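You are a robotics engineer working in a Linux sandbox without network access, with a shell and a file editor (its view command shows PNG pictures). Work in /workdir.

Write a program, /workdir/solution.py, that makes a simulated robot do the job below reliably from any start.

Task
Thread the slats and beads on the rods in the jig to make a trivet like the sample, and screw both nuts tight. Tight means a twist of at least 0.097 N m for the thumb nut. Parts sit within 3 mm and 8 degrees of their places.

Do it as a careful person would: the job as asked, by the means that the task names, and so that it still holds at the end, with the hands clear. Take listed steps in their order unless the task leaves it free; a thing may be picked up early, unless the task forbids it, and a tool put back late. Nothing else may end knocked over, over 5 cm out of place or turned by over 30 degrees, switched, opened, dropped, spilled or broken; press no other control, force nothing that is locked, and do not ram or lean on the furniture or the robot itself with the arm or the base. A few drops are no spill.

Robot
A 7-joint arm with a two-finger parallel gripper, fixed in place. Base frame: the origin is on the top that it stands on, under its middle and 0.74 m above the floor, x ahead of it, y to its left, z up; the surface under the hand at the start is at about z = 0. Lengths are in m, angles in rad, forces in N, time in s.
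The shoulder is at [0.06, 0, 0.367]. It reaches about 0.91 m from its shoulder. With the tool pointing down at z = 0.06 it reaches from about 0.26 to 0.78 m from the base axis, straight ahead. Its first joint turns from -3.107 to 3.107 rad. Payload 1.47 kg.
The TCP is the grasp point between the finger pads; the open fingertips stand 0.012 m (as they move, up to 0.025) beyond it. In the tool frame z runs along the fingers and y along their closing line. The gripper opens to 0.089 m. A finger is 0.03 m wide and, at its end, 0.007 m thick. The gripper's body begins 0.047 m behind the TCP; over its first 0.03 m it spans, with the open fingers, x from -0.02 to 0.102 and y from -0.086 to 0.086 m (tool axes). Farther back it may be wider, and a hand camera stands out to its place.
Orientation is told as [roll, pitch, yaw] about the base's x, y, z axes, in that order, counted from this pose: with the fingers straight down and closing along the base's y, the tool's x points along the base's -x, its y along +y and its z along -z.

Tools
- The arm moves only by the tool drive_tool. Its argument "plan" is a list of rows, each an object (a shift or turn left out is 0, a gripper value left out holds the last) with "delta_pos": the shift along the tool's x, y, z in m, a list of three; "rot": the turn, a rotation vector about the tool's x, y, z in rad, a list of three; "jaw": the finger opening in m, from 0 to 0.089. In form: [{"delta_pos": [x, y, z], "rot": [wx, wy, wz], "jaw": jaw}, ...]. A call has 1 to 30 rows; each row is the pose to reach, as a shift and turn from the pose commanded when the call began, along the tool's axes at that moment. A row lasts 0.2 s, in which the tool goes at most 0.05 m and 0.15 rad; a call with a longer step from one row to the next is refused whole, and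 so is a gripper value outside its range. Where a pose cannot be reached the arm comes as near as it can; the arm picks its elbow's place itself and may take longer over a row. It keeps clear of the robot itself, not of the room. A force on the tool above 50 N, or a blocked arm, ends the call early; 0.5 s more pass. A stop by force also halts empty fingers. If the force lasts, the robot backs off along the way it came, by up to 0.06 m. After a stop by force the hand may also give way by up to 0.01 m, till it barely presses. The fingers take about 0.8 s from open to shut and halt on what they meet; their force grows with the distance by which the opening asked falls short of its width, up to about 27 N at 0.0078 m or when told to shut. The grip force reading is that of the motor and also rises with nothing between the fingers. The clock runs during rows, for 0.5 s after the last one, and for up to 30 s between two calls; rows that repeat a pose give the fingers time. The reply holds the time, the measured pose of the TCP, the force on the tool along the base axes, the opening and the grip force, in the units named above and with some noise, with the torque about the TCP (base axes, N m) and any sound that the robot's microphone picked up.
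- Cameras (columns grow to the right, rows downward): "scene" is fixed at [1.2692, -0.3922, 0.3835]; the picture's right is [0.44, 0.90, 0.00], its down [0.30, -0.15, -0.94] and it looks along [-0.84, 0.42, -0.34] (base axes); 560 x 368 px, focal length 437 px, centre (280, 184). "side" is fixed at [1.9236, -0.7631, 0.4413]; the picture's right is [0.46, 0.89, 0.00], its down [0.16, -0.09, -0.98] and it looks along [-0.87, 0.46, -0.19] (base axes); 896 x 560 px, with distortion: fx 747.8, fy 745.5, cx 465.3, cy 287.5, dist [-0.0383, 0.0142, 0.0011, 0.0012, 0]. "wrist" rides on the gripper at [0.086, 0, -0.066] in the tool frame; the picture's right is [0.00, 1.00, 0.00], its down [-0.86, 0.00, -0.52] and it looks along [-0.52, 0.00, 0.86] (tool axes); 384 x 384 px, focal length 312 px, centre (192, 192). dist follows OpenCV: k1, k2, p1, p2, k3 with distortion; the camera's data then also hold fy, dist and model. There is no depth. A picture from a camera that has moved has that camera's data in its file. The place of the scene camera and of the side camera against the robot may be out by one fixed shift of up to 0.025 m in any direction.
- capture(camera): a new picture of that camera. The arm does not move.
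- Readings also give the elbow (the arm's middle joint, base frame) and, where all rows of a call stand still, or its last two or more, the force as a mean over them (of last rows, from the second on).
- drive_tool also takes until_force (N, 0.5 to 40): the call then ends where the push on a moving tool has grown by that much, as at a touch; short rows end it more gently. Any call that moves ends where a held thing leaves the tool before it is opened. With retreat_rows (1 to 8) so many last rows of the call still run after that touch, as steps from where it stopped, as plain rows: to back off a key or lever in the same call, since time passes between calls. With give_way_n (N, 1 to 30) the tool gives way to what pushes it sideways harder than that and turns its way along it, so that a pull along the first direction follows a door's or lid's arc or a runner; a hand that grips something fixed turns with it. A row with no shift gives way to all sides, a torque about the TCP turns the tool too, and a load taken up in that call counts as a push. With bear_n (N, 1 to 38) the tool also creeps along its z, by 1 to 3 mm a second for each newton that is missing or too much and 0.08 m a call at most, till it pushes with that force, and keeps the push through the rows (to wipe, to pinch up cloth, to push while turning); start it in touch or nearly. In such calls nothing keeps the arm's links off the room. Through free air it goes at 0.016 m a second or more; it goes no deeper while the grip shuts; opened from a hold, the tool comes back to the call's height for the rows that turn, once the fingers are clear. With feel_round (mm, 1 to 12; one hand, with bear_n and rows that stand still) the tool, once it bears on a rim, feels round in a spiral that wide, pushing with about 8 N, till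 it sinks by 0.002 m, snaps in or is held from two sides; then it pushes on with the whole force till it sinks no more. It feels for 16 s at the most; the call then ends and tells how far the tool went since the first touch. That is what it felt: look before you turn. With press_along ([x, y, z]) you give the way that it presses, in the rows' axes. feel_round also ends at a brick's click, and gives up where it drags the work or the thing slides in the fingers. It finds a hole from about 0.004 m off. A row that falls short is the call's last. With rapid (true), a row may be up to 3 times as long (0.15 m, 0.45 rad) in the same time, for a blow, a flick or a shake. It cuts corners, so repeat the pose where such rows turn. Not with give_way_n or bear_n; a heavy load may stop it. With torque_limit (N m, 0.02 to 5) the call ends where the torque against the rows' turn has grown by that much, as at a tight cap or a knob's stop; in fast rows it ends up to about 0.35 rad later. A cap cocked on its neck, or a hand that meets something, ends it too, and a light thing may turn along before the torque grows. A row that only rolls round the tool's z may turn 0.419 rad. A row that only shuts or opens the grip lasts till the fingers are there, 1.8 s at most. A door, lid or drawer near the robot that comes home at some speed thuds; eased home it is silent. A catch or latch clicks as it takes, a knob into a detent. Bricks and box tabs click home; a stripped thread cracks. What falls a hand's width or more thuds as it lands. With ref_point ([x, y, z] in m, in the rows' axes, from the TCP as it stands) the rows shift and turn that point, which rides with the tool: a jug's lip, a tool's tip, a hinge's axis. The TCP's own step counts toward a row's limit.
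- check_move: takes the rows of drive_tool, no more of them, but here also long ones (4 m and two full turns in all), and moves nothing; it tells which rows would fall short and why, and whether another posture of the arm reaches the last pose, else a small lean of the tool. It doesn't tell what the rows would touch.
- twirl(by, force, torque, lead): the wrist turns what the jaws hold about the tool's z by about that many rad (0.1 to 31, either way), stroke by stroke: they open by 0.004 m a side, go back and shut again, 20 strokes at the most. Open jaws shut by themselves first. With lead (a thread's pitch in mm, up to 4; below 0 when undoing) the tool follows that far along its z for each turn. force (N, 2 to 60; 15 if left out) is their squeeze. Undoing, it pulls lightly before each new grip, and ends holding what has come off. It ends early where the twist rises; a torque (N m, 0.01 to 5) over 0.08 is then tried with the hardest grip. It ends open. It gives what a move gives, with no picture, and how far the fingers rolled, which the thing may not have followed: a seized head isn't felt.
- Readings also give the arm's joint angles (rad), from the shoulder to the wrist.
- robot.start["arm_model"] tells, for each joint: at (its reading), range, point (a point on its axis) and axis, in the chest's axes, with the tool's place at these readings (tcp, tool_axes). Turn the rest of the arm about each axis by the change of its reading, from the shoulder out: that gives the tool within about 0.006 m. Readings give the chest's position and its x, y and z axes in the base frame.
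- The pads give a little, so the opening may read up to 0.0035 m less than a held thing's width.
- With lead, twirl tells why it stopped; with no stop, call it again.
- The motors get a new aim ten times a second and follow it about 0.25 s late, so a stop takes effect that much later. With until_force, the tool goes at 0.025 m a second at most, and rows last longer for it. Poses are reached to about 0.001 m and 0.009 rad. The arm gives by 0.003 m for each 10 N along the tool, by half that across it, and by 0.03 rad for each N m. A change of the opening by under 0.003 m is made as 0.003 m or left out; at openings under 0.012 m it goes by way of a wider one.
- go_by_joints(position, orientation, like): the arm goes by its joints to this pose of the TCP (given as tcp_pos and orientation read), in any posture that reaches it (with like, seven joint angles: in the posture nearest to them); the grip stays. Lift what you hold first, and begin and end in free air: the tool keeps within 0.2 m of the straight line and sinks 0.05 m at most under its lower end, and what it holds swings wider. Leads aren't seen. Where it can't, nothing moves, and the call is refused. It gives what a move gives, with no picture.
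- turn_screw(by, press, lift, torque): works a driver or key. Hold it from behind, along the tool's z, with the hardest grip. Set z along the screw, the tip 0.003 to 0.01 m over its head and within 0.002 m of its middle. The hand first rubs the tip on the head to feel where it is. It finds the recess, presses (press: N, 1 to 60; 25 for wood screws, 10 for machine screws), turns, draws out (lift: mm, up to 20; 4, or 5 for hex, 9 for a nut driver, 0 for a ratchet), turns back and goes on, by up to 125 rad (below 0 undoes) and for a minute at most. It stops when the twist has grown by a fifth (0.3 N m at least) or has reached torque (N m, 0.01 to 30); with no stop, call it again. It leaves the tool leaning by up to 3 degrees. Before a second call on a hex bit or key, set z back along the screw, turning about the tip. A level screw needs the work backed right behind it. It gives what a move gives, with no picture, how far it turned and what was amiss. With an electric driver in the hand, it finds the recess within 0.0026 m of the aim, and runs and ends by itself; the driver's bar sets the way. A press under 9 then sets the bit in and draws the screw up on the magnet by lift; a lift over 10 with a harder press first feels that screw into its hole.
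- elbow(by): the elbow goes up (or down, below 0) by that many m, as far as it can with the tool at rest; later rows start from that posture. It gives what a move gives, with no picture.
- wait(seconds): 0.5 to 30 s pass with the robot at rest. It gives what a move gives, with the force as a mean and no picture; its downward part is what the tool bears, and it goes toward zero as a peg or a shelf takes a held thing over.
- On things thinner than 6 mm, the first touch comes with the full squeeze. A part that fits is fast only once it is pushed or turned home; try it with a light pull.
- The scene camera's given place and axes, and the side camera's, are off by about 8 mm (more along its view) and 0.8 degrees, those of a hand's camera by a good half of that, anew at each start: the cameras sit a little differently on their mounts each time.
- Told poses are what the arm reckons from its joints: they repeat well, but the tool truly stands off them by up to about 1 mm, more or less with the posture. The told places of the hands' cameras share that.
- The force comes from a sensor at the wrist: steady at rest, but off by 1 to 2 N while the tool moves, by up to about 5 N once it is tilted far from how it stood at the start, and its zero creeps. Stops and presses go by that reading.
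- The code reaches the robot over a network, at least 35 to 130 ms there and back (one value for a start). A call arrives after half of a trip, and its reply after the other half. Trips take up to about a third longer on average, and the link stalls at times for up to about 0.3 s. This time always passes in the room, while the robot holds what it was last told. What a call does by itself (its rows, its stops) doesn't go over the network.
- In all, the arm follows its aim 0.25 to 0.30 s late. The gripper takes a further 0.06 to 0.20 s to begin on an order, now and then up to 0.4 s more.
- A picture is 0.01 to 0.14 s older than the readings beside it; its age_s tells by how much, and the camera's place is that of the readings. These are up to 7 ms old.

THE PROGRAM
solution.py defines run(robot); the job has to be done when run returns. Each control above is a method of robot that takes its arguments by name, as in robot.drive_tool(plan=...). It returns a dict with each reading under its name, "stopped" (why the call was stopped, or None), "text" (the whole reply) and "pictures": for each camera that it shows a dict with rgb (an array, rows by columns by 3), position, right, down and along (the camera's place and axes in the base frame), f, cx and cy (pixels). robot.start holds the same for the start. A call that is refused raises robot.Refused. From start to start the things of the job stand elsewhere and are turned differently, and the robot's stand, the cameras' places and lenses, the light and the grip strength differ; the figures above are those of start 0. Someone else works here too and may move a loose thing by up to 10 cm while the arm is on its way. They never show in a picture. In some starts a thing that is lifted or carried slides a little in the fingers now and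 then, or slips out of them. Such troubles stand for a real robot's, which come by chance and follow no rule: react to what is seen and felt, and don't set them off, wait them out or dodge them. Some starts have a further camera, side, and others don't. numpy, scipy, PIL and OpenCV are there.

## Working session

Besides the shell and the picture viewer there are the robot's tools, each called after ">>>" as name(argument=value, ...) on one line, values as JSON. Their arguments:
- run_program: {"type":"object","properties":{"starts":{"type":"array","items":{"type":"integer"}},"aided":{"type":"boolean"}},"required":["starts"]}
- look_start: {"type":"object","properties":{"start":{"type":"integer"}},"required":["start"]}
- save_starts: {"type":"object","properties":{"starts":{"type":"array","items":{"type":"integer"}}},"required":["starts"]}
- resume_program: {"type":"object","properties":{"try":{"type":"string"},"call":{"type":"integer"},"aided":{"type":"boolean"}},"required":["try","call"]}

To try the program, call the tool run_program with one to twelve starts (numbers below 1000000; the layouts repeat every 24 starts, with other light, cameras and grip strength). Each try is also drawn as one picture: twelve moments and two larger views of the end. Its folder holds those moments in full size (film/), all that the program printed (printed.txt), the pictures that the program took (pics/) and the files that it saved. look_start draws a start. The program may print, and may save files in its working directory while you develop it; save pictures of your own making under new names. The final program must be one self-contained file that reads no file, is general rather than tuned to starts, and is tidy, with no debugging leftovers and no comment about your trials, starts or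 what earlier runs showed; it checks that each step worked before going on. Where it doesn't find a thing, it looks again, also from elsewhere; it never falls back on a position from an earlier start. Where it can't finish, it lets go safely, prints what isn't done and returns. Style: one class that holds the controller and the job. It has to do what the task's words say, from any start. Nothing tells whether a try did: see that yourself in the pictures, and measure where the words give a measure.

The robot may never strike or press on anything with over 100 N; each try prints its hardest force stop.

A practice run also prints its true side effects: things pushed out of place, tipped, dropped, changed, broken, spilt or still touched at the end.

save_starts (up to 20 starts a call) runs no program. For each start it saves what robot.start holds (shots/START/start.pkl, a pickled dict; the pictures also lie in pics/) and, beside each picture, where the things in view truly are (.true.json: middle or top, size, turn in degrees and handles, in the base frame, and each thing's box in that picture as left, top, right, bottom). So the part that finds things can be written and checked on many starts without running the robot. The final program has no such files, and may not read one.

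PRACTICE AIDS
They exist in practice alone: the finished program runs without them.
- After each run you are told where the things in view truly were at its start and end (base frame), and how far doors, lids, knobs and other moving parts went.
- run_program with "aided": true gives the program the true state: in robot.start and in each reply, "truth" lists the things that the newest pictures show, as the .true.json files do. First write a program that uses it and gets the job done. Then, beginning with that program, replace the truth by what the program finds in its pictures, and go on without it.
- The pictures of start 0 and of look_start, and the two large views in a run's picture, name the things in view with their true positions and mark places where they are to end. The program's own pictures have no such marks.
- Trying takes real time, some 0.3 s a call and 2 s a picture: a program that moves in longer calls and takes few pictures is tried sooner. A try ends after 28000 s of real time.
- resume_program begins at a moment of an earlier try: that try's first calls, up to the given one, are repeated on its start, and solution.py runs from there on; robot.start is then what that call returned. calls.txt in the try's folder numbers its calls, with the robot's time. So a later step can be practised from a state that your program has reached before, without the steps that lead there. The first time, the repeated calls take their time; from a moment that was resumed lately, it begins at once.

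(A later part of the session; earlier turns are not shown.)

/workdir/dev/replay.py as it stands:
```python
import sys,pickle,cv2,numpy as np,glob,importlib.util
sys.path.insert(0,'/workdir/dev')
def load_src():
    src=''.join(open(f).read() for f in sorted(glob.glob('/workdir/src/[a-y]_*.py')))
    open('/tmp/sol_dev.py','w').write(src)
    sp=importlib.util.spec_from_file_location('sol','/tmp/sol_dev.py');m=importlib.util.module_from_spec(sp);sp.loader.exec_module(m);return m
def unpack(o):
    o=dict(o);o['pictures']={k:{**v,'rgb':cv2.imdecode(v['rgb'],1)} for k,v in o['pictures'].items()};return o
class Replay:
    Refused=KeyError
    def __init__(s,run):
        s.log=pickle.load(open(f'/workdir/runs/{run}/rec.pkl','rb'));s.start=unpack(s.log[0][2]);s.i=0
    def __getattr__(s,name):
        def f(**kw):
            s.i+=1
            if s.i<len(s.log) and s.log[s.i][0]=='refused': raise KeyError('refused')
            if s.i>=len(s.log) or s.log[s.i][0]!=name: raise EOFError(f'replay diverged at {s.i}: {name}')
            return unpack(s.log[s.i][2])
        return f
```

```bash
cd /workdir && ls -la --time-style=full-iso runs/017*/notes.txt | cut -c30-; grep -v "grip_for\|check_held\|start_on_rods.*True\|seen_seated.*True" runs/017_start4/notes.txt | cut -c1-210 | sed -n 18,135p
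```

```text
6 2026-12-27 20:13:12.897437604 +0000 runs/017_start1/notes.txt
7 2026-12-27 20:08:28.017840113 +0000 runs/017_start18/notes.txt
8 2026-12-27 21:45:42.759374722 +0000 runs/017_start4/notes.txt
1 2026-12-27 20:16:38.282757897 +0000 runs/017_start9/notes.txt
      bead[271.9  62.3   6.3] y0 t0 m0.94 h0.81 v8
      bead[ 180.1 -102.5    6.3] y0 t0 m0.93 h0.83 v8
      bead[ 140.7 -180.6    6.3] y0 t0 m0.94 h0.73 v8 
  #55 measure(bead[ 540.4 -138.5    6.3] y0 t0 m0.87 h1.55 v11, [namespace(p=array([ 0.53981777, -0.1784) -> True TRUE black bead [ 539. -139.    6.] y107 t0 
 #59 pick(bead[ 540.4 -138.5    6.3] y0 t0 m0.87 h1.55 v11) -> True gap 13.3 held bead[-0.8  0.  22. ] y-0 t0 m0.87 h1.55 v11 
    #79 drive stopped at [482.5 -77.6  68.5] aim [482.26 -76.9   61.79] F [-0.7 -0.1  1.3] stopped in row 2: the force on the tool changed by as much as was asked; the commanded pos
 #79 pressed_home([482.3 -71.7   0. ], 0.0391) -> True  
#79 add(bead, [0]) -> None  
  #89 measure(bead[ 402.8 -131.8    6.3] y0 t0 m0.90 h1.39 v12, [3]) -> True TRUE black bead [ 402. -132.    6.] y174 t0 
 #94 pick(bead[ 402.8 -131.8    6.3] y0 t0 m0.90 h1.39 v12) -> True gap 13.7 held bead[-0.   0.  22.3] y-45 t0 m0.90 h1.39 v12 
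#107 add(bead, [1]) -> None  
  #117 measure(pale[ 668.7 -165.4   12.8] y171 t4 m0.92 h1.34 v7, [3]) -> True TRUE pale slat [ 668. -166.   13.] y-9 t4 
 #121 pick(pale[ 668.7 -165.4   12.8] y171 t4 m0.92 h1.34 v7) -> True gap 15.9 held pale[ 0.2  0.  21. ] y180 t0 m0.92 h1.34 v7 
    #143 drive stopped at [531.1 -77.4  83.3] aim [530.7  -77.1   76.41] F [-1.2  0.   1.9] stopped in row 29: the force on the tool changed by as much as was asked; the commanded po
 #143 pressed_home([530.4 -71.7   0. ], 0.0541) -> True  
#143 add(pale, [0, 1]) -> None  
  #153 measure(bead[ 436.7 -173.8    6.3] y0 t0 m0.85 h1.38 v9, [3]) -> True TRUE black bead [ 436. -174.    6.] y92 t0 
 #157 pick(bead[ 436.7 -173.8    6.3] y0 t0 m0.85 h1.38 v9) -> True gap 13.7 held bead[ 0.5  0.  21.7] y90 t0 m0.85 h1.38 v9 
#170 add(bead, [0]) -> None  
  #180 measure(bead[ 496.7 -186.2    6.3] y0 t0 m0.87 h1.39 v10, [3]) -> True TRUE black bead [ 496. -186.    6.] y9 t0 
 #184 pick(bead[ 496.7 -186.2    6.3] y0 t0 m0.87 h1.39 v10) -> True gap 14.4 held bead[ 0.2  0.  22. ] y-45 t0 m0.87 h1.39 v10 
#197 add(bead, [1]) -> None  
  #207 measure(dark[577.5  76.4   7.5] y146 t0 m0.83 h1.53 v6, [3]) -> True TRUE dark slat [577.  76.   8.] y146 t0 
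 #211 pick(dark[577.5  76.4   7.5] y146 t0 m0.83 h1.53 v6) -> True gap 15.9 held dark[-0.1  0.  20.9] y180 t0 m0.83 h1.53 v6 
#224 add(dark, [0, 1]) -> None  
  #231 measure(bead[368.5  42.    6.3] y0 t0 m0.89 h1.36 v12, [namespace(p=array([0.37350983, 0.002355) -> True TRUE black bead [368.  42.   6.] y173 t0 
 #235 pick(bead[368.5  42.    6.3] y0 t0 m0.89 h1.36 v12) -> True gap 13.7 held bead[-0.2  0.  21.9] y-90 t0 m0.89 h1.36 v12 
#248 add(bead, [0]) -> None  
  #258 measure(bead[ 333.5 -236.6    6.3] y0 t0 m0.83 h1.61 v8, [3]) -> True TRUE black bead [ 333. -237.    6.] y61 t0 
 #262 pick(bead[ 333.5 -236.6    6.3] y0 t0 m0.83 h1.61 v8) -> True gap 14.1 held bead[-0.5  0.  22.2] y-90 t0 m0.83 h1.61 v8 
#276 add(bead, [1]) -> None  
  #286 measure(pale[779.1 -46.   17.5] y12 t0 m0.88 h1.41 v5, [3]) -> True TRUE pale slat [778. -47.  18.] y12 t0 
  #295 measure(pale[779.8 -45.9  17.5] y12 t0 m0.93 h1.23 v5, [3]) -> True TRUE pale slat [778. -47.  18.] y12 t0 
 #301 pick(pale[779.8 -45.9  17.5] y12 t0 m0.93 h1.23 v5) -> True gap 15.9 held pale[-6.9  0.  20.8] y0 t14 m0.93 h1.23 v5 
    #305 drive stopped at [602.4 159.5  29. ] aim [601.81 159.57  23.3 ] F [-0.6 -0.2  0. ] stopped in row 19: the force on the tool changed by as much as was asked; the commanded po
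 #307 put_down() -> None  
  #317 measure(pale[729.4 102.    7.5] y74 t90 m0.70 h0.05 v5, [3]) -> True TRUE pale slat [729. 101.   8.] y74 t90 
 #324 pick(pale[729.4 102.    7.5] y74 t90 m0.70 h0.05 v5) -> True gap 14.8 held pale[ 0.3  0.  27.4] y0 t90 m0.70 h0.05 v5 
    #328 drive stopped at [499.3 218.8  27.8] aim [499.15 218.55  21.88] F [-0.1  0.1  0.4] stopped in row 19: the force on the tool changed by as much as was asked; the commanded po
 #330 put_down() -> None  
    REFUSED go_by_joints it found no way there; nothing moved
 #353 take_stock([10]) -> None 
      dark[ 584.5 -279.6    7.5] y3 t0 m0.77 h1.01 v3
      pale[499.4 236.5   7.5] y-1 t0 m0.92 h0.81 v2
      pale[599.2 160.6   7.5] y167 t0 m0.90 h0.92 v3
      nut[ 260.1 -112.9   20.6] y0 t0 m0.85 h0.00 v5
      nut[ 481.5 -267.1    8.6] y0 t0 m0.83 h0.00 v3
      bead[163.8 -59.6   6.3] y0 t0 m0.93 h0.87 v4
      bead[271.6  62.4   6.3] y0 t0 m0.94 h0.79 v4
      bead[ 140.8 -180.5    6.3] y0 t0 m0.91 h0.78 v3
      bead[ 180.1 -102.5    6.3] y0 t0 m0.93 h0.82 v3 
  #362 measure(pale[599.6 160.4   7.5] y167 t0 m0.75 h1.28 v3, [3]) -> True TRUE pale slat [599. 160.   8.] y-14 t0 
 #366 pick(pale[599.6 160.4   7.5] y167 t0 m0.75 h1.28 v3) -> True gap 15.9 held pale[ 0.2  0.  21.3] y180 t0 m0.75 h1.28 v3 
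#379 add(pale, [0, 1]) -> None  [9s]
  #386 measure(bead[271.9  62.1   6.3] y0 t0 m0.83 h1.37 v4, [namespace(p=array([0.2825074 , 0.024798) -> True TRUE black bead [271.  62.   6.] y136 t0 
 #390 pick(bead[271.9  62.1   6.3] y0 t0 m0.83 h1.37 v4) -> True gap 13.7 held bead[ 0.2  0.  21.8] y0 t0 m0.83 h1.37 v4 
#403 add(bead, [0]) -> None  
    REFUSED go_by_joints it found no way there; nothing moved
  #414 measure(bead[ 180.3 -103.1    6.3] y0 t0 m0.87 h1.28 v3, [3]) -> True TRUE black bead [ 180. -103.    6.] y-109 t0 
 #418 pick(bead[ 180.3 -103.1    6.3] y0 t0 m0.87 h1.28 v3) -> True gap 14.4 held bead[-0.5  0.  23.7] y180 t10 m0.87 h1.28 v3 
    REFUSED go_by_joints it found no way there; nothing moved
    #423 drive stopped at [ 222.6 -263.7   29.5] aim [ 222.46 -264.     23.5 ] F [-0.4  0.   0.3] stopped in row 17: the force on the tool changed by as much as was asked; the commanded po
 #425 put_down() -> None  
    REFUSED go_by_joints it found no way there; nothing moved
    #430 TEXT out of reach, approached as far as the arm can: row 5 (row 5: joint 2, 4 at its end (1 is at the shoulder); short by 0.036 m and 0.0 rad)
    #430 drive stopped at [169.7 -59.8 145.9] aim [168.18 -59.56  74.51] F [-0.5 -0.3 -0.2] None
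 #430 pick(bead[163.8 -59.6   6.3] y0 t0 m0.93 h0.87 v4) -> False gap 28.5 held None 
    REFUSED go_by_joints it found no way there; nothing moved
    #433 swing True drive_tool [ 274.53 -208.65  380.  ] [ 0.66 -1.52 -0.69  2.57 -1.02  1.8   0.93] None
 #453 take_stock([10]) -> None 
      dark[ 584.4 -279.8    7.5] y3 t0 m0.86 h1.16 v3
      pale[499.4 236.2   7.5] y-2 t0 m0.90 h0.88 v2
      nut[ 259.9 -113.1   20.6] y0 t0 m0.85 h0.00 v5
      nut[ 481.5 -267.2    8.6] y0 t0 m0.86 h0.00 v3
      bead[163.9 -59.9   6.3] y0 t0 m0.94 h0.90 v4
      bead[ 140.6 -180.7    6.3] y0 t0 m0.93 h0.76 v3
      bead[ 219.9 -259.1    6.3] y0 t0 m0.94 h0.79 v2 
  #462 measure(bead[ 220.5 -259.4    6.3] y0 t0 m0.86 h1.60 v2, [3]) -> True TRUE black bead [ 220. -259.    6.] y-141 t0 
 #466 pick(bead[ 220.5 -259.4    6.3] y0 t0 m0.86 h1.60 v2) -> True gap 14.4 held bead[-0.5  0.  22.2] y0 t0 m0.86 h1.60 v2 
#479 add(bead, [1]) -> None  
  #489 measure(dark[ 585.  -279.7    7.5] y3 t0 m0.75 h1.68 v3, [3]) -> True TRUE dark slat [ 584. -280.    8.] y-177 t0 
 #493 pick(dark[ 585.  -279.7    7.5] y3 t0 m0.75 h1.68 v3) -> True gap 15.9 held dark[ 0.4  0.  20.5] y0 t0 m0.75 h1.68 v3 
#506 add(dark, [0, 1]) -> None  
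    REFUSED go_by_joints it found no way there; nothing moved
    #509 swing True drive_tool [ 142.39 -184.64  286.91] [-0.41 -1.   -0.63  2.76 -0.45  1.47  0.5 ] None
  #516 measure(bead[ 141.  -181.3    6.3] y0 t0 m0.87 h1.68 v3, [3]) -> True TRUE black bead [ 140. -181.    6.] y77 t0 
 #520 pick(bead[ 141.  -181.3    6.3] y0 t0 m0.87 h1.68 v3) -> True gap 14.4 held bead[-0.1  0.  23.7] y179 t10 m0.87 h1.68 v3 
    #524 drive stopped at [ 282.9 -263.3   29.5] aim [ 282.7  -263.12   23.6 ] F [-0.3  0.1  0.3] stopped in row 17: the force on the tool changed by as much as was asked; the commanded po
 #526 put_down() -> None  
  #536 measure(bead[ 280.2 -259.8    6.3] y0 t0 m0.86 h1.67 v0, [3]) -> True TRUE black bead [ 279. -260.    6.] y94 t0 
 #541 pick(bead[ 280.2 -259.8    6.3] y0 t0 m0.86 h1.67 v0) -> True gap 14.1 held bead[ 0.7  0.  22.4] y153 t0 m0.86 h1.67 v0 
    #566 drive stopped at [482.6 -76.3 178.1] aim [482.05 -76.48 172.09] F [-0.8 -0.1  1.5] stopped in row 10: the force on the tool changed by as much as was asked; the commanded po
 #566 pressed_home([482.3 -71.7   0. ], 0.1495) -> True  
#566 add(bead, [0]) -> None  
    REFUSED go_by_joints it found no way there; nothing moved
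    #570 TEXT heard: thud
    #571 TEXT out of reach, approached as far as the arm can: row 5 (row 5: joint 2, 4 at its end (1 is at the shoulder); short by 0.036 m and 0.0 rad)
    #571 drive stopped at [169.6 -59.7 146. ] aim [168.23 -59.9   74.51] F [-0.5 -0.3 -0.1] None
 #571 pick(bead[163.9 -59.9   6.3] y0 t0 m0.94 h0.90 v4) -> False gap 28.1 held None 
    REFUSED go_by_joints it found no way there; nothing moved
    #574 swing True drive_tool [ 274.53 -208.65  380.  ] [ 0.66 -1.54 -0.69  2.57 -1.02  1.8   0.93] None
    REFUSED go_by_joints it found no way there; nothing moved
    REFUSED go_by_joints it found no way there; nothing moved
 #604 take_stock([10]) -> None 
      pale[499.3 236.5   7.5] y-2 t0 m0.90 h0.81 v2
      nut[ 262.6 -112.3   20.6] y0 t0 m0.69 h0.00 v6
      nut[ 481.4 -266.9    8.6] y0 t0 m0.88 h0.00 v3
      bead[  84.1 -317.5    6.9] y88 t90 m0.61 h0.00 v2 [11s]
  #613 measure(bead[  84.1 -317.5    6.9] y88 t90 m0.61 h0.00 v2, [3]) -> False  
 #613 pick(bead[  84.1 -317.5    6.9] y88 t90 m0.61 h0.00 v2) -> False gap 28.1 held None 
    REFUSED go_by_joints it found no way there; nothing moved
    REFUSED go_by_joints it found no way there; nothing moved
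    #642 swing True drive_tool [ 292.27 -108.35  294.55] [-1.21 -1.35  0.75  2.89  0.78  1.29 -0.19] None
    REFUSED go_by_joints it found no way there; nothing moved
    #645 swing True drive_tool [307.27 -67.46 294.55] [-1.24 -1.32  0.7   2.86  0.9   1.45 -1.23] None
    REFUSED go_by_joints it found no way there; nothing moved
    #648 swing True drive_tool [ 242.42 -142.15  294.55] [-1.56 -1.61  0.76  2.92  0.86  1.54 -0.33] None
    REFUSED go_by_joints it found no way there; nothing moved
```

View /workdir/runs/017_start4/film.png

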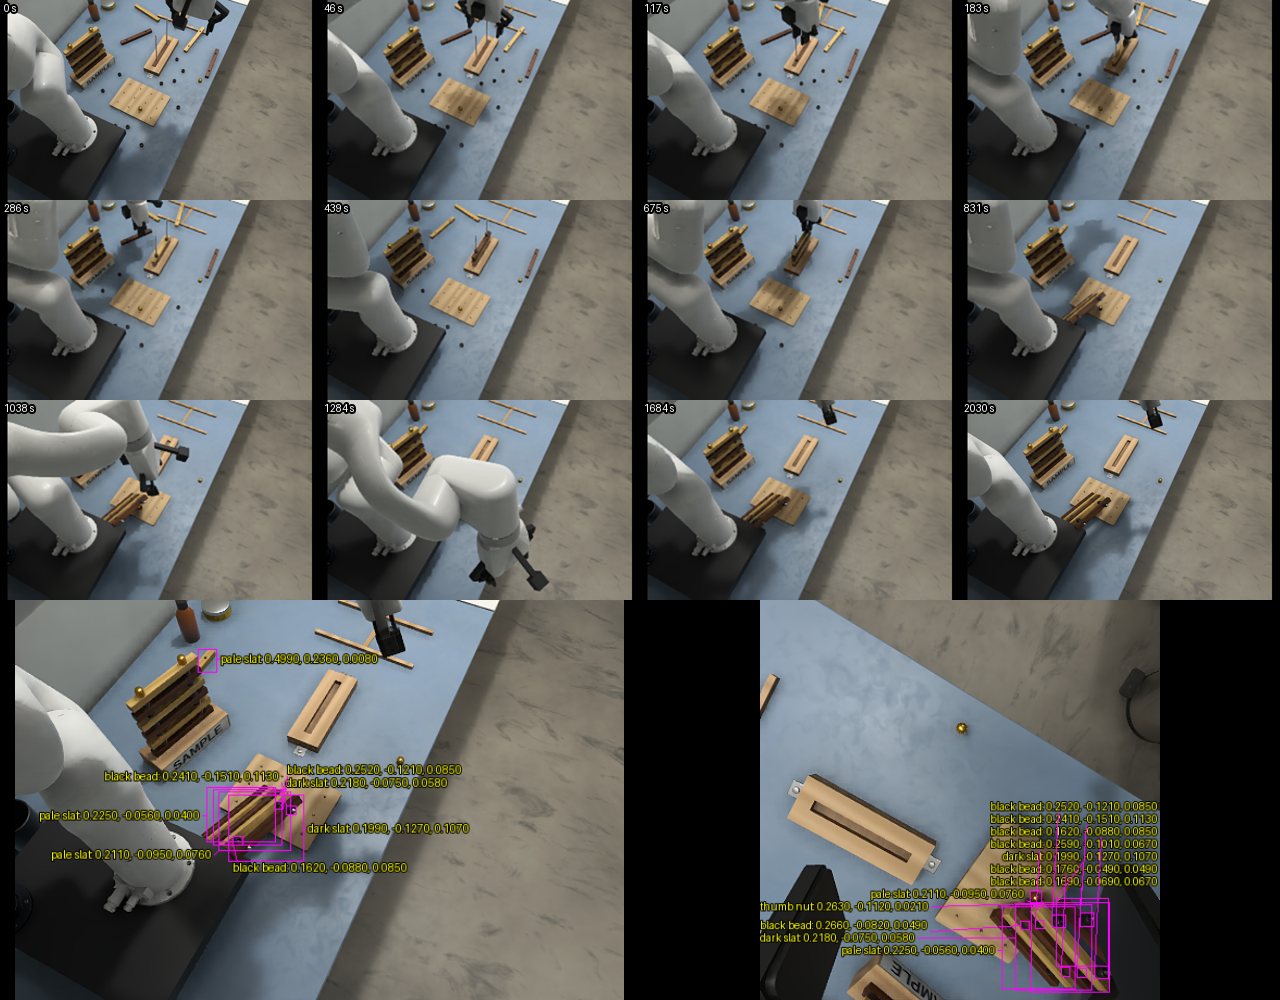

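```bash
cd /workdir/dev && cat > calls.py <<'EOF'
import sys
from replay import *
R=Replay(sys.argv[1])
for i in range(int(sys.argv[2]),int(sys.argv[3])+1):
    n,k,o=R.log[i]
    if 'tcp_pos' in o: print(i,n[:5],len(k.get('plan',[])),[r['jaw'] for r in k.get('plan',[]) if 'jaw' in r][:1],(np.array(o['tcp_pos'])*1000).round(1),np.round(o['orientation'],2),'gap',o['finger_gap'],'g',o['grip_force'],'F',o['ft_force'],o['ft_torque'],'t',o['clock'],str(o['stopped'])[:30])
    else: print(i,n)
EOF
python3 calls.py 017_start4 556 571; python3 calls.py 017_start4 74 83;  python3 calls.py 017_start4 142 146; for s in 1 9 18; do grep -h "TEXT\|tighten\|^ON\|feel_for\|pressed\|False\|Error" ../runs/017_start$s/notes.txt | cut -c1-420; echo; done
```

```text
556 drive 2 [] [ 487.2 -134.1  252.2] [-0.   -0.3   1.64] gap 0.0259 g 0.1 F [-0.4, -0.2, -0.1] [0.02, -0.06, -0.03] t 794.0 None
557 capture
558 drive 2 [] [ 486.8 -134.4  288.4] [-0.   -0.3   1.64] gap 0.0259 g 0.0 F [-0.4, -0.4, -0.4] [0.05, -0.06, -0.03] t 795.2 None
559 go_by 0 [] [483.  -77.1 290.1] [ 0.   -0.72  1.57] gap 0.0259 g 0.1 F [-0.3, -0.1, -0.2] [0.02, -0.05, -0.05] t 796.5 None
560 drive 2 [0.008] [482.8 -76.9 289.9] [ 0.   -0.72  1.57] gap 0.0085 g 0.1 F [-0.6, 0.1, -0.2] [-0.02, -0.08, -0.08] t 798.0 None
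561 drive 3 [] [482.7 -77.  217.8] [ 0.   -0.72  1.57] gap 0.0085 g 0.0 F [-0.6, 0.3, -0.4] [-0.03, -0.1, -0.09] t 799.2 None
562 drive 2 [] [482.9 -77.1 218.1] [ 0.   -0.72  1.57] gap 0.0085 g 0.0 F [-0.6, 0.3, -0.2] [-0.04, -0.09, -0.08] t 800.3 None
563 drive 2 [] [482.9 -77.1 218. ] [ 0.   -0.72  1.57] gap 0.0085 g 0.1 F [-0.6, 0.2, -0.1] [-0.04, -0.09, -0.08] t 801.4 None
564 drive 2 [] [481.3 -77.1 217.1] [ 0.   -0.72  1.57] gap 0.0085 g 0.1 F [-0.5, -0.1, 0.0] [-0.01, -0.07, -0.07] t 802.4 None
565 drive 2 [] [482.1 -76.4 218. ] [ 0.   -0.72  1.57] gap 0.0085 g 0.1 F [-0.5, -0.1, -0.2] [-0.01, -0.08, -0.08] t 803.5 None
566 drive 10 [] [482.6 -76.3 178.1] [ 0.   -0.72  1.57] gap 0.0048 g 9.7 F [-0.8, -0.1, 1.5] [0.0, -0.05, -0.06] t 806.4 stopped in row 10: the force o
567 drive 4 [] [482.2 -76.3 289.9] [ 0.   -0.72  1.57] gap 0.0052 g 9.5 F [-0.3, -0.1, -2.3] [0.0, 0.04, -0.05] t 808.4 None
568 refused
569 drive 13 [] [167.5 -59.1 286.4] [ 0.   -0.18  3.14] gap 0.0048 g 9.8 F [0.3, -0.6, -2.1] [0.13, -0.03, -0.04] t 811.9 None
570 drive 2 [0.028] [167.7 -59.  286.4] [ 0.   -0.18  3.14] gap 0.0281 g 0.1 F [-0.2, -0.5, -0.2] [0.08, -0.04, -0.03] t 813.3 None
571 drive 7 [] [169.6 -59.7 146. ] [ 0.   -0.18  3.14] gap 0.0281 g 0.0 F [-0.5, -0.3, -0.1] [0.04, -0.08, -0.02] t 815.4 None
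74 go_by 0 [] [482.3 -77.8 290.3] [ 0.   -0.72  1.57] gap 0.0255 g 0.0 F [0.0, 0.4, -0.1] [-0.06, 0.0, 0.0] t 99.6 None
75 drive 2 [0.008] [482.1 -77.1 290.1] [ 0.   -0.72  1.57] gap 0.007 g 0.0 F [-0.3, 0.2, -0.2] [-0.03, -0.05, -0.05] t 101.9 None
76 drive 3 [] [482.6 -76.7 217.4] [ 0.   -0.72  1.57] gap 0.007 g 0.1 F [-0.1, 0.5, 0.0] [-0.08, -0.03, -0.02] t 103.1 None
77 drive 2 [] [482.4 -76.8 217.5] [ 0.   -0.72  1.57] gap 0.007 g 0.1 F [-0.4, 0.6, 0.0] [-0.1, -0.06, -0.05] t 104.2 None
78 drive 30 [] [482.6 -77.2  71.2] [ 0.   -0.72  1.57] gap 0.007 g 0.1 F [-0.5, 0.6, -0.1] [-0.09, -0.07, -0.06] t 110.9 None
79 drive 2 [] [482.5 -77.6  68.5] [ 0.   -0.72  1.56] gap 0.007 g 0.0 F [-0.7, -0.1, 1.3] [-0.02, -0.02, -0.02] t 112.0 stopped in row 2: the force on
80 drive 7 [] [481.3 -76.9 289.9] [ 0.   -0.72  1.57] gap 0.007 g 0.0 F [-0.3, 0.1, -0.3] [0.01, -0.04, -0.05] t 114.2 None
81 go_by 0 [] [ 402.3 -131.   284.7] [-0.    0.    2.78] gap 0.007 g 0.0 F [-0.1, 0.3, -0.2] [-0.04, -0.01, -0.01] t 115.9 None
82 drive 2 [0.028] [ 402.7 -131.9  284.9] [-0.    0.    2.78] gap 0.0285 g 0.1 F [-0.1, 0.1, 0.0] [-0.02, -0.01, 0.0] t 117.4 None
83 drive 7 [] [ 402.2 -131.7   73.2] [-0.    0.    2.78] gap 0.0285 g 0.2 F [-0.5, 0.7, 0.0] [-0.11, -0.07, -0.01] t 119.5 None
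142 drive 2 [] [530.6 -77.5 217.9] [-0.   -0.72  1.57] gap 0.0081 g 0.1 F [-0.4, 0.4, -0.5] [-0.03, -0.06, -0.07] t 199.2 None
143 drive 29 [] [531.1 -77.4  83.3] [-0.   -0.72  1.57] gap 0.0081 g 0.3 F [-1.2, 0.0, 1.9] [-0.09, -0.02, -0.05] t 205.8 stopped in row 29: the force o
144 drive 7 [] [530.7 -76.2 290.7] [-0.   -0.72  1.57] gap 0.0081 g 0.1 F [-0.5, 0.5, -0.3] [-0.04, -0.06, -0.07] t 207.9 None
145 go_by 0 [] [ 435.9 -173.6  284.8] [0.   0.   2.71] gap 0.0081 g 0.2 F [-0.2, 0.8, -0.1] [-0.12, -0.03, -0.01] t 209.8 None
146 drive 2 [0.028] [ 436.  -173.5  284.7] [0.   0.   2.71] gap 0.0281 g 0.0 F [-0.4, 0.6, 0.0] [-0.1, -0.05, -0.02] t 211.2 None
 #112 pressed_home([431.3 -72.3   0. ], 0.0391) -> True  
    #135 TEXT heard: thud
 #172 pressed_home([479.3 -72.6   0. ], 0.0541) -> True  
  #226 grip_for(dark[772.9 102.8   7.5] y162 t0 m0.63 h0.63 v7) -> pose[774. 103.  29.] tilt 7 gap 30 cost 3.8 room 20.0 sq False  
  #236 measure(dark[772.9 102.8   7.5] y162 t0 m0.63 h0.63 v7, [3]) -> False TRUE dark slat [840.  60.   8.] y-18 t0 
 #236 pick(dark[772.9 102.8   7.5] y162 t0 m0.63 h0.63 v7) -> False gap 29.5 held None 
  #266 grip_for(dark[826.   12.2  16.2] y171 t7 m0.73 h0.56 v6) -> pose[830.  10.  39.] tilt 15 gap 30 cost 4.9 room 12.4 sq False  
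  #276 grip_for(dark[826.7  12.7  15. ] y170 t6 m0.74 h1.58 v6) -> pose[831.  12.  37.] tilt 15 gap 30 cost 4.9 room 12.3 sq False  
  #452 grip_for(dark[839.3  58.8   7.5] y162 t0 m0.67 h0.47 v6) -> pose[841.  58.  30.] tilt 21 gap 30 cost 5.0 room 18.4 sq False  
  #462 grip_for(dark[840.7  59.6   7.5] y162 t0 m0.83 h0.72 v6) -> pose[843.  59.  30.] tilt 21 gap 30 cost 5.0 room 19.1 sq False  
 #531 pressed_home([431.3 -72.3   0. ], 0.1495) -> True  
  #560 grip_for(pale[ 758.7 -263.6   17.5] y3 t0 m0.65 h0.40 v4) -> pose[ 760. -263.   39.] tilt 14 gap 30 cost 4.4 room 6.8 sq False  
  #570 grip_for(pale[ 761.  -262.9    7.5] y4 t0 m0.90 h1.31 v4) -> pose[ 763. -263.   29.] tilt 14 gap 30 cost 4.4 room 6.1 sq False  
 #730 tighten([431.3 -72.3   0. ], 0.1733) -> 0.1650 0.04 0.05 0.06 0.07 0.06 0.05 0.06 0.07 0.07 0.07 0.06 0.06 0.09 0.08 0.07 0.08 0.10 0.10 0.09 0.08 0.09 0.10 0.10 0.11 0.10 0.10 0.12 0.13 0.11 0.10 0.12 0.13 0.13 0.12 0.17 0.13 0.15 0.14 0.14 0.17 0.18 grip 25.1 F [0.7, 0.0, 0.5] 
ON -0.03/4 0.04/0 0.07/0 0.14/0 0.17/0 0.18/4 0.14/4 0.14/4 0.13/10 0.12/10 0.12/10 0.11/10 0.10/10 0.08/10 0.08/10 0.07/10 0.06/10 0.04/10 0.04/10 0.01/4 -0.01/4 -0.03/4 0.02/0 0.07/0 0.11/0 0.19/0 0.15/4 0.16/4 0.14/4 0.13/10 0.14/10 0.11/10 0.10/10 0.10/10 0.10/10 0.07/10 0.07/10 0.06/10 0.04/10 0.03/10 0.02/4 -0.01/4 -0.03/0 0.06/0 0.09/0 0.13/0 0.15/4 0.16/4 0.15/4 0.14/10 0.12/10 0.13/10 0.11/10 0.12/10 0.11/10
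 #943 tighten([527.2 -72.9   0. ], 0.1730) -> 0.1525 0.07 0.10 0.08 0.07 0.07 0.09 0.09 0.08 0.09 0.09 0.12 0.09 0.08 0.09 0.10 0.10 0.11 0.10 0.11 0.13 0.11 0.12 0.14 0.12 0.12 0.13 0.14 0.14 0.12 0.11 0.11 0.11 0.11 0.11 0.10 0.11 0.11 0.09 0.08 0.08 0.08 0.08 0.06 0.05 0.04 0.02 0.02 0.01 0.00 0.03 0.06 0.08 0.12 0.13 0.16 0.14 0.16 0.16 0.16 0.15 0.17 0.17 0.18 0.18 grip 25.6 F [0.5, -0.5, 0.9] 

 #86 pressed_home([531.9 -22.3   0. ], 0.0391) -> True  
  #114 grip_for(pale[862.4 -51.2  17.5] y22 t0 m0.80 h1.43 v4) -> pose[844. -59.  43.] tilt 28 gap 30 cost 7.7 room 5.0 sq False  
  #124 grip_for(pale[862.6 -51.8  17.5] y22 t0 m0.89 h1.90 v4) -> pose[847. -56.  40.] tilt 21 gap 31 cost 7.4 room 4.7 sq False  
 #167 pressed_home([580. -22.   0.], 0.0541) -> True  
  #220 grip_for(dark[563.8 -84.9   7.5] y-1 t0 m0.85 h1.24 v13) -> pose[564. -87.  28.] tilt 5 gap 22 cost 7.9 room 3.9 sq False  
  #228 grip_for(dark[563.9 -85.5   7.5] y-1 t0 m0.83 h1.68 v13) -> pose[564. -87.  28.] tilt 5 gap 22 cost 7.2 room 4.5 sq False  
  #314 grip_for(pale[ 835.  -187.    15.5] y17 t16 m0.81 h1.12 v4) -> pose[ 833. -181.   37.] tilt 24 gap 30 cost 4.5 room 5.7 sq False  
  #324 grip_for(pale[ 835.5 -186.5   13.4] y17 t5 m0.86 h1.54 v4) -> pose[ 833. -187.   36.] tilt 32 gap 30 cost 5.7 room 6.5 sq False  
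  #333 grip_for(pale[ 835.6 -186.8   11.8] y17 t5 m0.85 h1.83 v4) -> pose[ 834. -186.   34.] tilt 31 gap 30 cost 5.7 room 6.4 sq False  
  #434 grip_for(dark[820.7  55.2  15.8] y21 t7 m0.79 h1.46 v5) -> pose[825.  56.  38.] tilt 15 gap 30 cost 4.9 room 7.6 sq False  
  #444 grip_for(dark[821.9  55.   15.5] y21 t7 m0.86 h1.19 v5) -> pose[827.  55.  38.] tilt 15 gap 30 cost 4.9 room 7.1 sq False  
 #526 pressed_home([531.9 -22.3   0. ], 0.1495) -> True  
  #617 grip_for(pale[752.2 209.5   7.5] y16 t0 m0.77 h1.03 v4) -> pose[753. 210.  29.] tilt 7 gap 30 cost 3.6 room 20.0 sq False  
  #627 grip_for(pale[753.1 209.1   7.5] y16 t0 m0.88 h1.49 v4) -> pose[754. 209.  29.] tilt 7 gap 30 cost 3.6 room 20.0 sq False  
    #690 TEXT the tool went since the first touch: [-0.0033, 0.0002, -0.0005]
  #690 feel_for_hole() -> True [529.6 -21.7 200.1] chest axes: [[1.0, 0.0, 0.0001], [0.0, 1.0, 0.0], [-0.0001, 0.0, 1.0]] 
 #828 tighten([531.9 -22.3   0. ], 0.1738) -> 0.1600 0.04 0.04 0.04 0.04 0.06 0.06 0.07 0.06 0.05 0.06 0.07 0.05 0.06 0.07 0.09 0.08 0.08 0.07 0.09 0.09 0.08 0.09 0.08 0.09 0.10 0.09 0.09 0.11 0.11 0.09 0.10 0.09 0.08 0.07 0.07 0.06 0.03 0.06 0.05 0.02 0.02 0.02 0.01 -0.01 0.04 0.06 0.08 0.09 0.07 0.14 0.12 0.11 0.11 0.12 0.13 0.12 0.15 0.14 0.15 0.20 0.13 0.18 0.22 grip 25.1 F [-0.5, 0.4, -0.2] 
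ON 0.15/1 0.18/1 0.18/5 0.16/5 0.16/5 0.14/5 0.14/9 0.13/9 0.13/9 0.11/9 0.10/9 0.09/9 0.10/9 0.08/9 0.05/9 0.05/9 0.05/9 0.02/5 0.00/5 -0.01/1 0.07/1 0.11/1 0.15/1 0.23/1 0.14/5 0.14/5 0.15/9 0.13/9 0.13/9 0.13/9 0.12/9 0.12/9 0.09/9 0.09/9 0.08/9 0.07/9 0.04/9 0.04/9 0.02/5 0.01/5 0.00/1 0.07/1 0.11/1 0.15/1 0.20/5 0.16/5 0.21/5 0.15/9 0.13/9 0.13/9 0.13/9 0.14/9 0.13/9 0.11/9 0.10/9 0.09/9 0.06/9 0.06/9 0.03/9 0.0
 #1026 tighten([628.  -21.6   0. ], 0.1730) -> 0.1900 0.01 0.00 0.01 -0.01 0.03 0.06 0.06 0.05 0.07 0.06 0.07 0.06 0.06 0.07 0.05 0.05 0.08 0.09 0.07 0.06 0.08 0.08 0.08 0.08 0.11 0.10 0.08 0.10 0.10 0.10 0.10 0.12 0.11 0.11 0.11 0.13 0.12 0.11 0.11 0.15 0.14 0.16 0.15 0.18 0.16 0.13 0.22 0.21 grip 24.8 F [-0.4, -0.2, -0.6] 

 #83 pressed_home([482.1 -72.1   0. ], 0.0391) -> True  
 #147 pressed_home([530.1 -72.    0. ], 0.0541) -> True  
  #198 grip_for(dark[782.9 -48.1  14.9] y41 t8 m0.85 h1.38 v5) -> pose[801. -36.  36.] tilt 17 gap 30 cost 6.2 room 7.2 sq False  
  #208 grip_for(dark[783.2 -47.7  14. ] y41 t9 m0.82 h1.09 v5) -> pose[800. -38.  35.] tilt 25 gap 30 cost 6.8 room 7.3 sq False  
  #378 grip_for(dark[799.3 121.2   7.5] y28 t0 m0.87 h1.15 v5) -> pose[801. 122.  29.] tilt 14 gap 30 cost 4.4 room 20.0 sq False  
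  #388 grip_for(dark[799.7 121.6   7.5] y28 t0 m0.78 h1.44 v5) -> pose[801. 122.  29.] tilt 14 gap 30 cost 4.4 room 20.0 sq False  
  #428 grip_for(bead[ 200.9 -146.5   18.3] y0 t0 m0.94 h1.08 v8) -> pose[ 204. -150.   45.] tilt 10 gap 28 cost 5.4 room 5.5 sq False  
  #438 grip_for(bead[ 200.9 -146.6   18.3] y0 t0 m0.77 h1.47 v8) -> pose[ 204. -150.   45.] tilt 10 gap 28 cost 5.4 room 5.5 sq False  
 #484 pressed_home([482.1 -72.1   0. ], 0.1495) -> True  
 #539 grip_for(nut[191.3 -77.2  20.6] y0 t0 m0.94 h0.00 v10) -> pose[196. -77.  44.] tilt 10 gap 29 cost 5.7 room 5.6 sq False  
 #549 grip_for(nut[191.6 -77.1  20.6] y0 t0 m0.90 h0.00 v10) -> pose[196. -77.  44.] tilt 10 gap 29 cost 5.7 room 5.7 sq False  
 #683 tighten([482.1 -72.1   0. ], 0.1735) -> 0.1500 0.04 0.04 0.04 0.04 0.04 0.04 0.05 0.05 0.03 0.04 0.05 0.05 0.05 0.05 0.06 0.06 0.07 0.06 0.06 0.07 0.08 0.06 0.09 0.08 0.09 0.10 0.09 0.09 0.11 0.11 0.14 0.10 0.13 0.12 0.12 0.16 0.12 0.14 0.14 grip 22.8 F [-0.2, 0.1, 0.1] 
ON 0.01/1 0.07/1 0.11/1 0.14/1 0.14/4 0.13/4 0.15/4 0.09/10 0.10/10 0.09/10 0.08/10 0.10/10 0.08/10 0.06/10 0.04/10 0.04/10 0.02/10 0.00/10 0.00/4 -0.01/4 -0.04/1 0.02/1 0.07/1 0.11/1 0.14/1 0.12/4 0.13/4 0.12/10 0.12/10 0.08/10 0.08/10 0.08/10 0.06/10 0.06/10 0.06/10 0.05/10 0.03/10 0.02/10 0.01/10 -0.02/4 -0.04/4 -0.03/1 0.03/1 0.08/1 0.12/1 0.16/4 0.13/4 0.12/4 0.12/10 0.13/10 0.09/10 0.08/10 0.08/10 0.07/10 0.07/
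    #765 TEXT out of reach, approached as far as the arm can: row 4 (row 4: joint 5 at its end (1 is at the shoulder); short by 0.006 m and 0.0 rad)
    #769 TEXT out of reach, approached as far as the arm can: row 5 (row 5: joint 5 at its end (1 is at the shoulder); short by 0.037 m and 0.0 rad)
    #770 TEXT out of reach, approached as far as the arm can: row 2 (row 2: joint 5 at its end (1 is at the shoulder); short by 0.005 m and 0.0 rad)
    #771 TEXT heard: thud
```

```bash
cd /workdir && wc -l src/*.py && cat src/a_head.py src/b_motion.py
```

```text
  131 src/a_head.py
  127 src/b_motion.py
  297 src/c_vision.py
  271 src/d_survey.py
  127 src/e_plan.py
  150 src/f_handle.py
  208 src/g_build.py
    4 src/z_run.py
 1315 total
"""Build a trivet: thread beads and slats on the jig's two rods and screw on the nuts.

All measuring is done with the wrist camera, whose mount is first calibrated on
the beads. Each part is measured from close by, gripped, checked in the hand and
lowered on its rod under a force guard. Parts that lie awkwardly are first set
down upright on a clear spot. Units are m, rad and N, in the base frame.
"""
from itertools import product
from types import SimpleNamespace as Record

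import cv2
import numpy as np
from scipy import ndimage
from scipy.optimize import least_squares
from scipy.spatial.transform import Rotation

UP = np.array([0.0, 0.0, 1.0])
CIRCLE = np.array([[np.cos(angle), np.sin(angle), 0] for angle in np.arange(24) * np.pi / 12])
QUARTER_TURNS = Rotation.create_group("O").as_matrix()

# The robot.
SHOULDER = np.array([0.06, 0.0, 0.0])
WRIST = (0.2468, 0.0761)  # the wrist's centre: behind the TCP and beside the tool's axis
REACH = 0.6485  # from the shoulder to the wrist's centre
ZERO_ORIENTATION = np.diag([-1.0, 1.0, -1.0])
CAMERA_PLACE = np.array([0.0865, 0.0, -0.0661])
CAMERA_TILT = np.arcsin(0.517)
CAMERA_AXES = Rotation.from_euler("zy", [np.pi / 2, -CAMERA_TILT]).as_matrix()
TIP = 0.025  # nearly shut fingertips, beyond the TCP
WIDE = 0.089
HAND_BOXES = np.array([  # lower and upper corners in tool axes
    [[-0.024, -0.052, -0.075], [0.024, 0.052, -0.047]],
    [[-0.038, -0.060, -0.150], [0.038, 0.060, -0.075]],
    [[-0.055, -0.020, -0.120], [-0.030, 0.020, -0.075]],
    [[0.068, -0.015, -0.088], [0.105, 0.015, -0.052]],
    [[0.030, -0.008, -0.125], [0.080, 0.008, -0.075]],
    [[-0.045, -0.045, -0.300], [0.045, 0.045, -0.150]]])
PLATE = np.array([[-0.14, -0.13, 0.06], [0.14, 0.25, 0.10]])

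# The kit. Round parts are given by their outline: (radius, height from the middle).
SLAT = np.array([0.153, 0.016, 0.015])
PROFILE = {
    "bead": [(0.0050, -0.0063), (0.0062, -0.0050), (0.0069, -0.0015), (0.0069, 0.0015),
             (0.0062, 0.0050), (0.0050, 0.0063)],
    "nut": [(0.0075, -0.0086), (0.0075, 0.0025), (0.0063, 0.0058), (0.003, 0.008), (0.001, 0.0086)]}
HEIGHT = {"bead": 0.0126, "nut": 0.0172, "pale": SLAT[2], "dark": SLAT[2]}
WIDTH = {"bead": 0.014, "nut": 0.015, "pale": SLAT[1], "dark": SLAT[1]}
JIG = np.array([0.200, 0.070, 0.022])
FIRST_SLAT_TOP = 0.0265
ROD_OFFSET = 0.048
HOLE_RADIUS = 0.0030
ROD_RADIUS = 0.002
ROD_TOP = 0.174
THREAD_PITCH = 0.0008
TIGHT = 0.097  # N m
NUT_GRIP = 0.020  # the TCP stands this far above the middle of a nut that it turns
STROKE = 5.2  # the wrist's turn between two grips on a nut
SAMPLE_TOP = 0.189  # height of the sample's top slat
SAMPLE_BOXES = np.array([[[-0.091, -0.031, 0], [0.091, 0.031, 0.041]],
                         [[-0.078, -0.010, 0], [0.078, 0.010, 0.211]]])
ORDER = ("pale", "dark", "pale", "dark", "pale")  # the sample's slats, each on two beads
BOARD_TOP = 0.012  # the peg board
RAIL_TOP = 0.010  # the rack
CRUISE = 0.26  # the hand and its load travel above this height


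def turn(vector):
    """Rotation matrix of a rotation vector."""
    return cv2.Rodrigues(np.asarray(vector, float))[0]


def turn_vector(matrix):
    return Rotation.from_matrix(matrix).as_rotvec()


def wrap(angle):
    return (angle + np.pi) % (2 * np.pi) - np.pi


def bearing(vector):
    return np.arctan2(vector[1], vector[0])


def norm(vector):
    return np.linalg.norm(vector, axis=-1)


def hand(heading, pitch=0.0, roll=0.0):
    """Tool axes with the camera toward heading; pitch swings the fingertips that way."""
    return (turn(heading * UP) @ turn([roll, 0, 0]) @ turn([0, -pitch, 0])
            @ np.diag([1.0, -1.0, -1.0]))


def lattice(low, high, step):
    """Points that fill a box, its corners included."""
    axes = [np.linspace(a, b, int(np.ceil((b - a) / step)) + 1) for a, b in zip(low, high)]
    return np.stack(np.meshgrid(*axes, indexing="ij"), -1).reshape(-1, 3)


def probe(image, pixels, method=cv2.INTER_LINEAR):
    """Values of an image at a two-dimensional array of pixel places; 0 outside."""
    pixels = np.asarray(pixels, np.float32)
    return cv2.remap(np.asarray(image, np.float32), pixels[..., 0], pixels[..., 1], method)


class TrivetMaker:
    """Controller and job. A part is a record of its kind, middle c and axes R."""

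    def __init__(self, robot):
        self.robot = robot
        self.arm = {key: np.array(value) for key, value in robot.start["arm_model"].items()}
        self.chest = np.array(robot.start["chest position"])
        self.read(robot.start)
        self.aim = (self.p, self.R)  # the pose last commanded
        self.exit_way = UP  # the clear way up from there
        self.mount = np.zeros(6)  # the camera's shift and turn on its mount
        self.camera_bias = None  # told camera places against told tool places
        self.table_colour = None
        self.wood_hue = 0.58
        self.jig = None
        self.sample = None
        self.rods = []
        self.scenery = np.zeros((0, 3))
        self.free_table = np.zeros((0, 3))
        self.loose = []
        self.wanted = {"bead": 2 * len(ORDER), "nut": 2, "pale": ORDER.count("pale"),
                       "dark": ORDER.count("dark")}
        self.failures = []  # places where a pick went wrong
        self.held = None  # the part in the fingers, in tool axes
        self.stack = [FIRST_SLAT_TOP, FIRST_SLAT_TOP]  # height reached on each rod

    # ------------------------------------------------------------------ motion

    def read(self, reply):
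        self.p = np.array(reply["tcp_pos"])
        self.R = Rotation.from_euler("xyz", reply["orientation"]).as_matrix() @ ZERO_ORIENTATION
        self.joints = np.array(reply["joint angles"])
        self.gap = reply["finger_gap"]
        self.force = np.array(reply["ft_force"])
        self.reply = reply
        return reply

    def forward(self, joints):
        """Tool pose, joint axes and points on them for these joint angles."""
        R, shift, axes, points = np.eye(3), self.chest, [], []
        for axis, point, angle in zip(self.arm["axis"], self.arm["point"], joints - self.arm["at"]):
            axes.append(R @ axis)
            points.append(R @ point + shift)
            R = R @ turn(axis * angle)
            shift = points[-1] - R @ point
        return R @ self.arm["tcp"] + shift, R @ self.arm["tool_axes"].T, np.array(axes), np.array(points)

    def within_reach(self, p, R):
        x, y, z = (SHOULDER + self.chest - p) @ R
        return np.hypot(np.hypot(x, y) - WRIST[1], z + WRIST[0]) < REACH

    def posture(self, p, R):
        """Joint angles for a pose with the elbow up, or None where it is out of reach."""
        low, high = self.arm["range"].T + [[0.03], [-0.03]]
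        low[3], low[6], high[6] = 0.47, low[6] + 0.15, high[6] - 0.15
        azimuth = bearing(p - SHOULDER)
        joints = np.array([azimuth, 0.3, 0, 1.7, 0, 1.1, wrap(azimuth - bearing(R[:, 0]))])
        for _ in range(30):
            at, axes_now, axes, points = self.forward(joints)
            error = np.r_[p - at, 0.3 * cv2.Rodrigues(R @ axes_now.T)[0][:, 0]]
            if norm(error) < 3e-4:
                return joints
            jacobian = np.vstack([np.cross(axes, at - points).T, 0.3 * axes.T])
            jacobian[:, 2] = 0
            step = jacobian.T @ np.linalg.solve(jacobian @ jacobian.T + 1e-4 * np.eye(6), error)
            joints = np.clip(joints + step * min(1, 0.4 / abs(step).max()), low, high)
        return None

    def rows(self, poses):
        p0, R0 = self.aim
        return [{"delta_pos": (R0.T @ (p - p0)).tolist(), "rot": turn_vector(R0.T @ R).tolist()}
                for p, R in poses]

    def drive(self, waypoints, jaw=None, step=0.04, **guard):
        """Go straight from waypoint to waypoint. False if the arm stopped or fell short."""
        poses, (p0, R0) = [], self.aim
        for p, R in waypoints:
            spin = turn_vector(R0.T @ R)
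            count = int(max(1, np.ceil(norm(p - p0) / step), np.ceil(norm(spin) / 0.14)))
            poses += [(p0 + (p - p0) * t, R0 @ turn(spin * t))
                      for t in np.arange(1, count + 1) / count]
            p0, R0 = p, R
        if not guard:
            poses.append(poses[-1])
        for first in range(0, len(poses), 30):
            batch = poses[first:first + 30]
            plan = self.rows(batch)
            if jaw is not None:
                plan[0]["jaw"] = jaw
            reply = self.read(self.robot.drive_tool(plan=plan, **guard))
            self.aim = batch[-1]
            if (reply["stopped"] or norm(self.p - self.aim[0]) > 0.005
                    or norm(turn_vector(self.R.T @ self.aim[1])) > 0.04):
                self.aim = (self.p, self.R)
                return False
        return True

    def go(self, p, R=None, **options):
        return self.drive([(p, self.aim[1] if R is None else R)], **options)

    def set_jaw(self, opening):
        self.read(self.robot.drive_tool(plan=[{"jaw": opening}] * 2))

    def settle(self, p, R, tolerance=0.0005, **guard):
        """Go to a pose and take out the error that the joints' friction leaves."""
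        self.go(p, R, **guard)
        for _ in range(3):
            error = p - self.p
            if norm(error[:2]) < tolerance:
                break
            self.go(self.aim[0] + 0.7 * error)

    def way_out(self, p, R, exit_way):
        """The pose at cruising height that is reached from this one along exit_way."""
        points = self.corners(0.03)
        if self.held:
            points = np.vstack([points, self.surface(self.held)])
        lowest = (points @ R.T)[:, 2].min() + p[2]
        return p + exit_way * max(0, CRUISE - lowest) / exit_way[2], R

    def swing(self, p, R):
        """Go by the joints to a pose in free air, so that the elbow ends up on top."""
        joints = self.posture(p, R)
        if joints is None:
            return False
        orientation = Rotation.from_matrix(R @ ZERO_ORIENTATION.T).as_euler("xyz")
        try:
            reply = self.read(self.robot.go_by_joints(
                position=p.tolist(), orientation=orientation.tolist(), like=joints.tolist()))
        except self.robot.Refused:
            return self.go(p, R)
        arrived = not reply["stopped"] and norm(self.p - p) < 0.005
        self.aim = (p, R) if arrived else (self.p, self.R)
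        return arrived

    def rise(self):
        """Leave the table the way the hand came."""
        p, R = self.way_out(*self.aim, self.exit_way)
        risen = norm(p - self.aim[0]) < 0.002 or self.go(p, R)
        if risen:
            self.exit_way = UP
        return risen

    def travel(self, p, R, exit_way=UP, jaw=None):
        """Rise, cross over at cruising height and come down against exit_way to a pose."""
        over = self.way_out(p, R, exit_way)
        if not (self.rise() and self.swing(*over)):
            return False
        if jaw is not None and abs(jaw - self.gap) > 0.002:
            self.set_jaw(jaw)
        self.exit_way = exit_way
        return norm(p - over[0]) < 0.002 or self.go(p, R)
```

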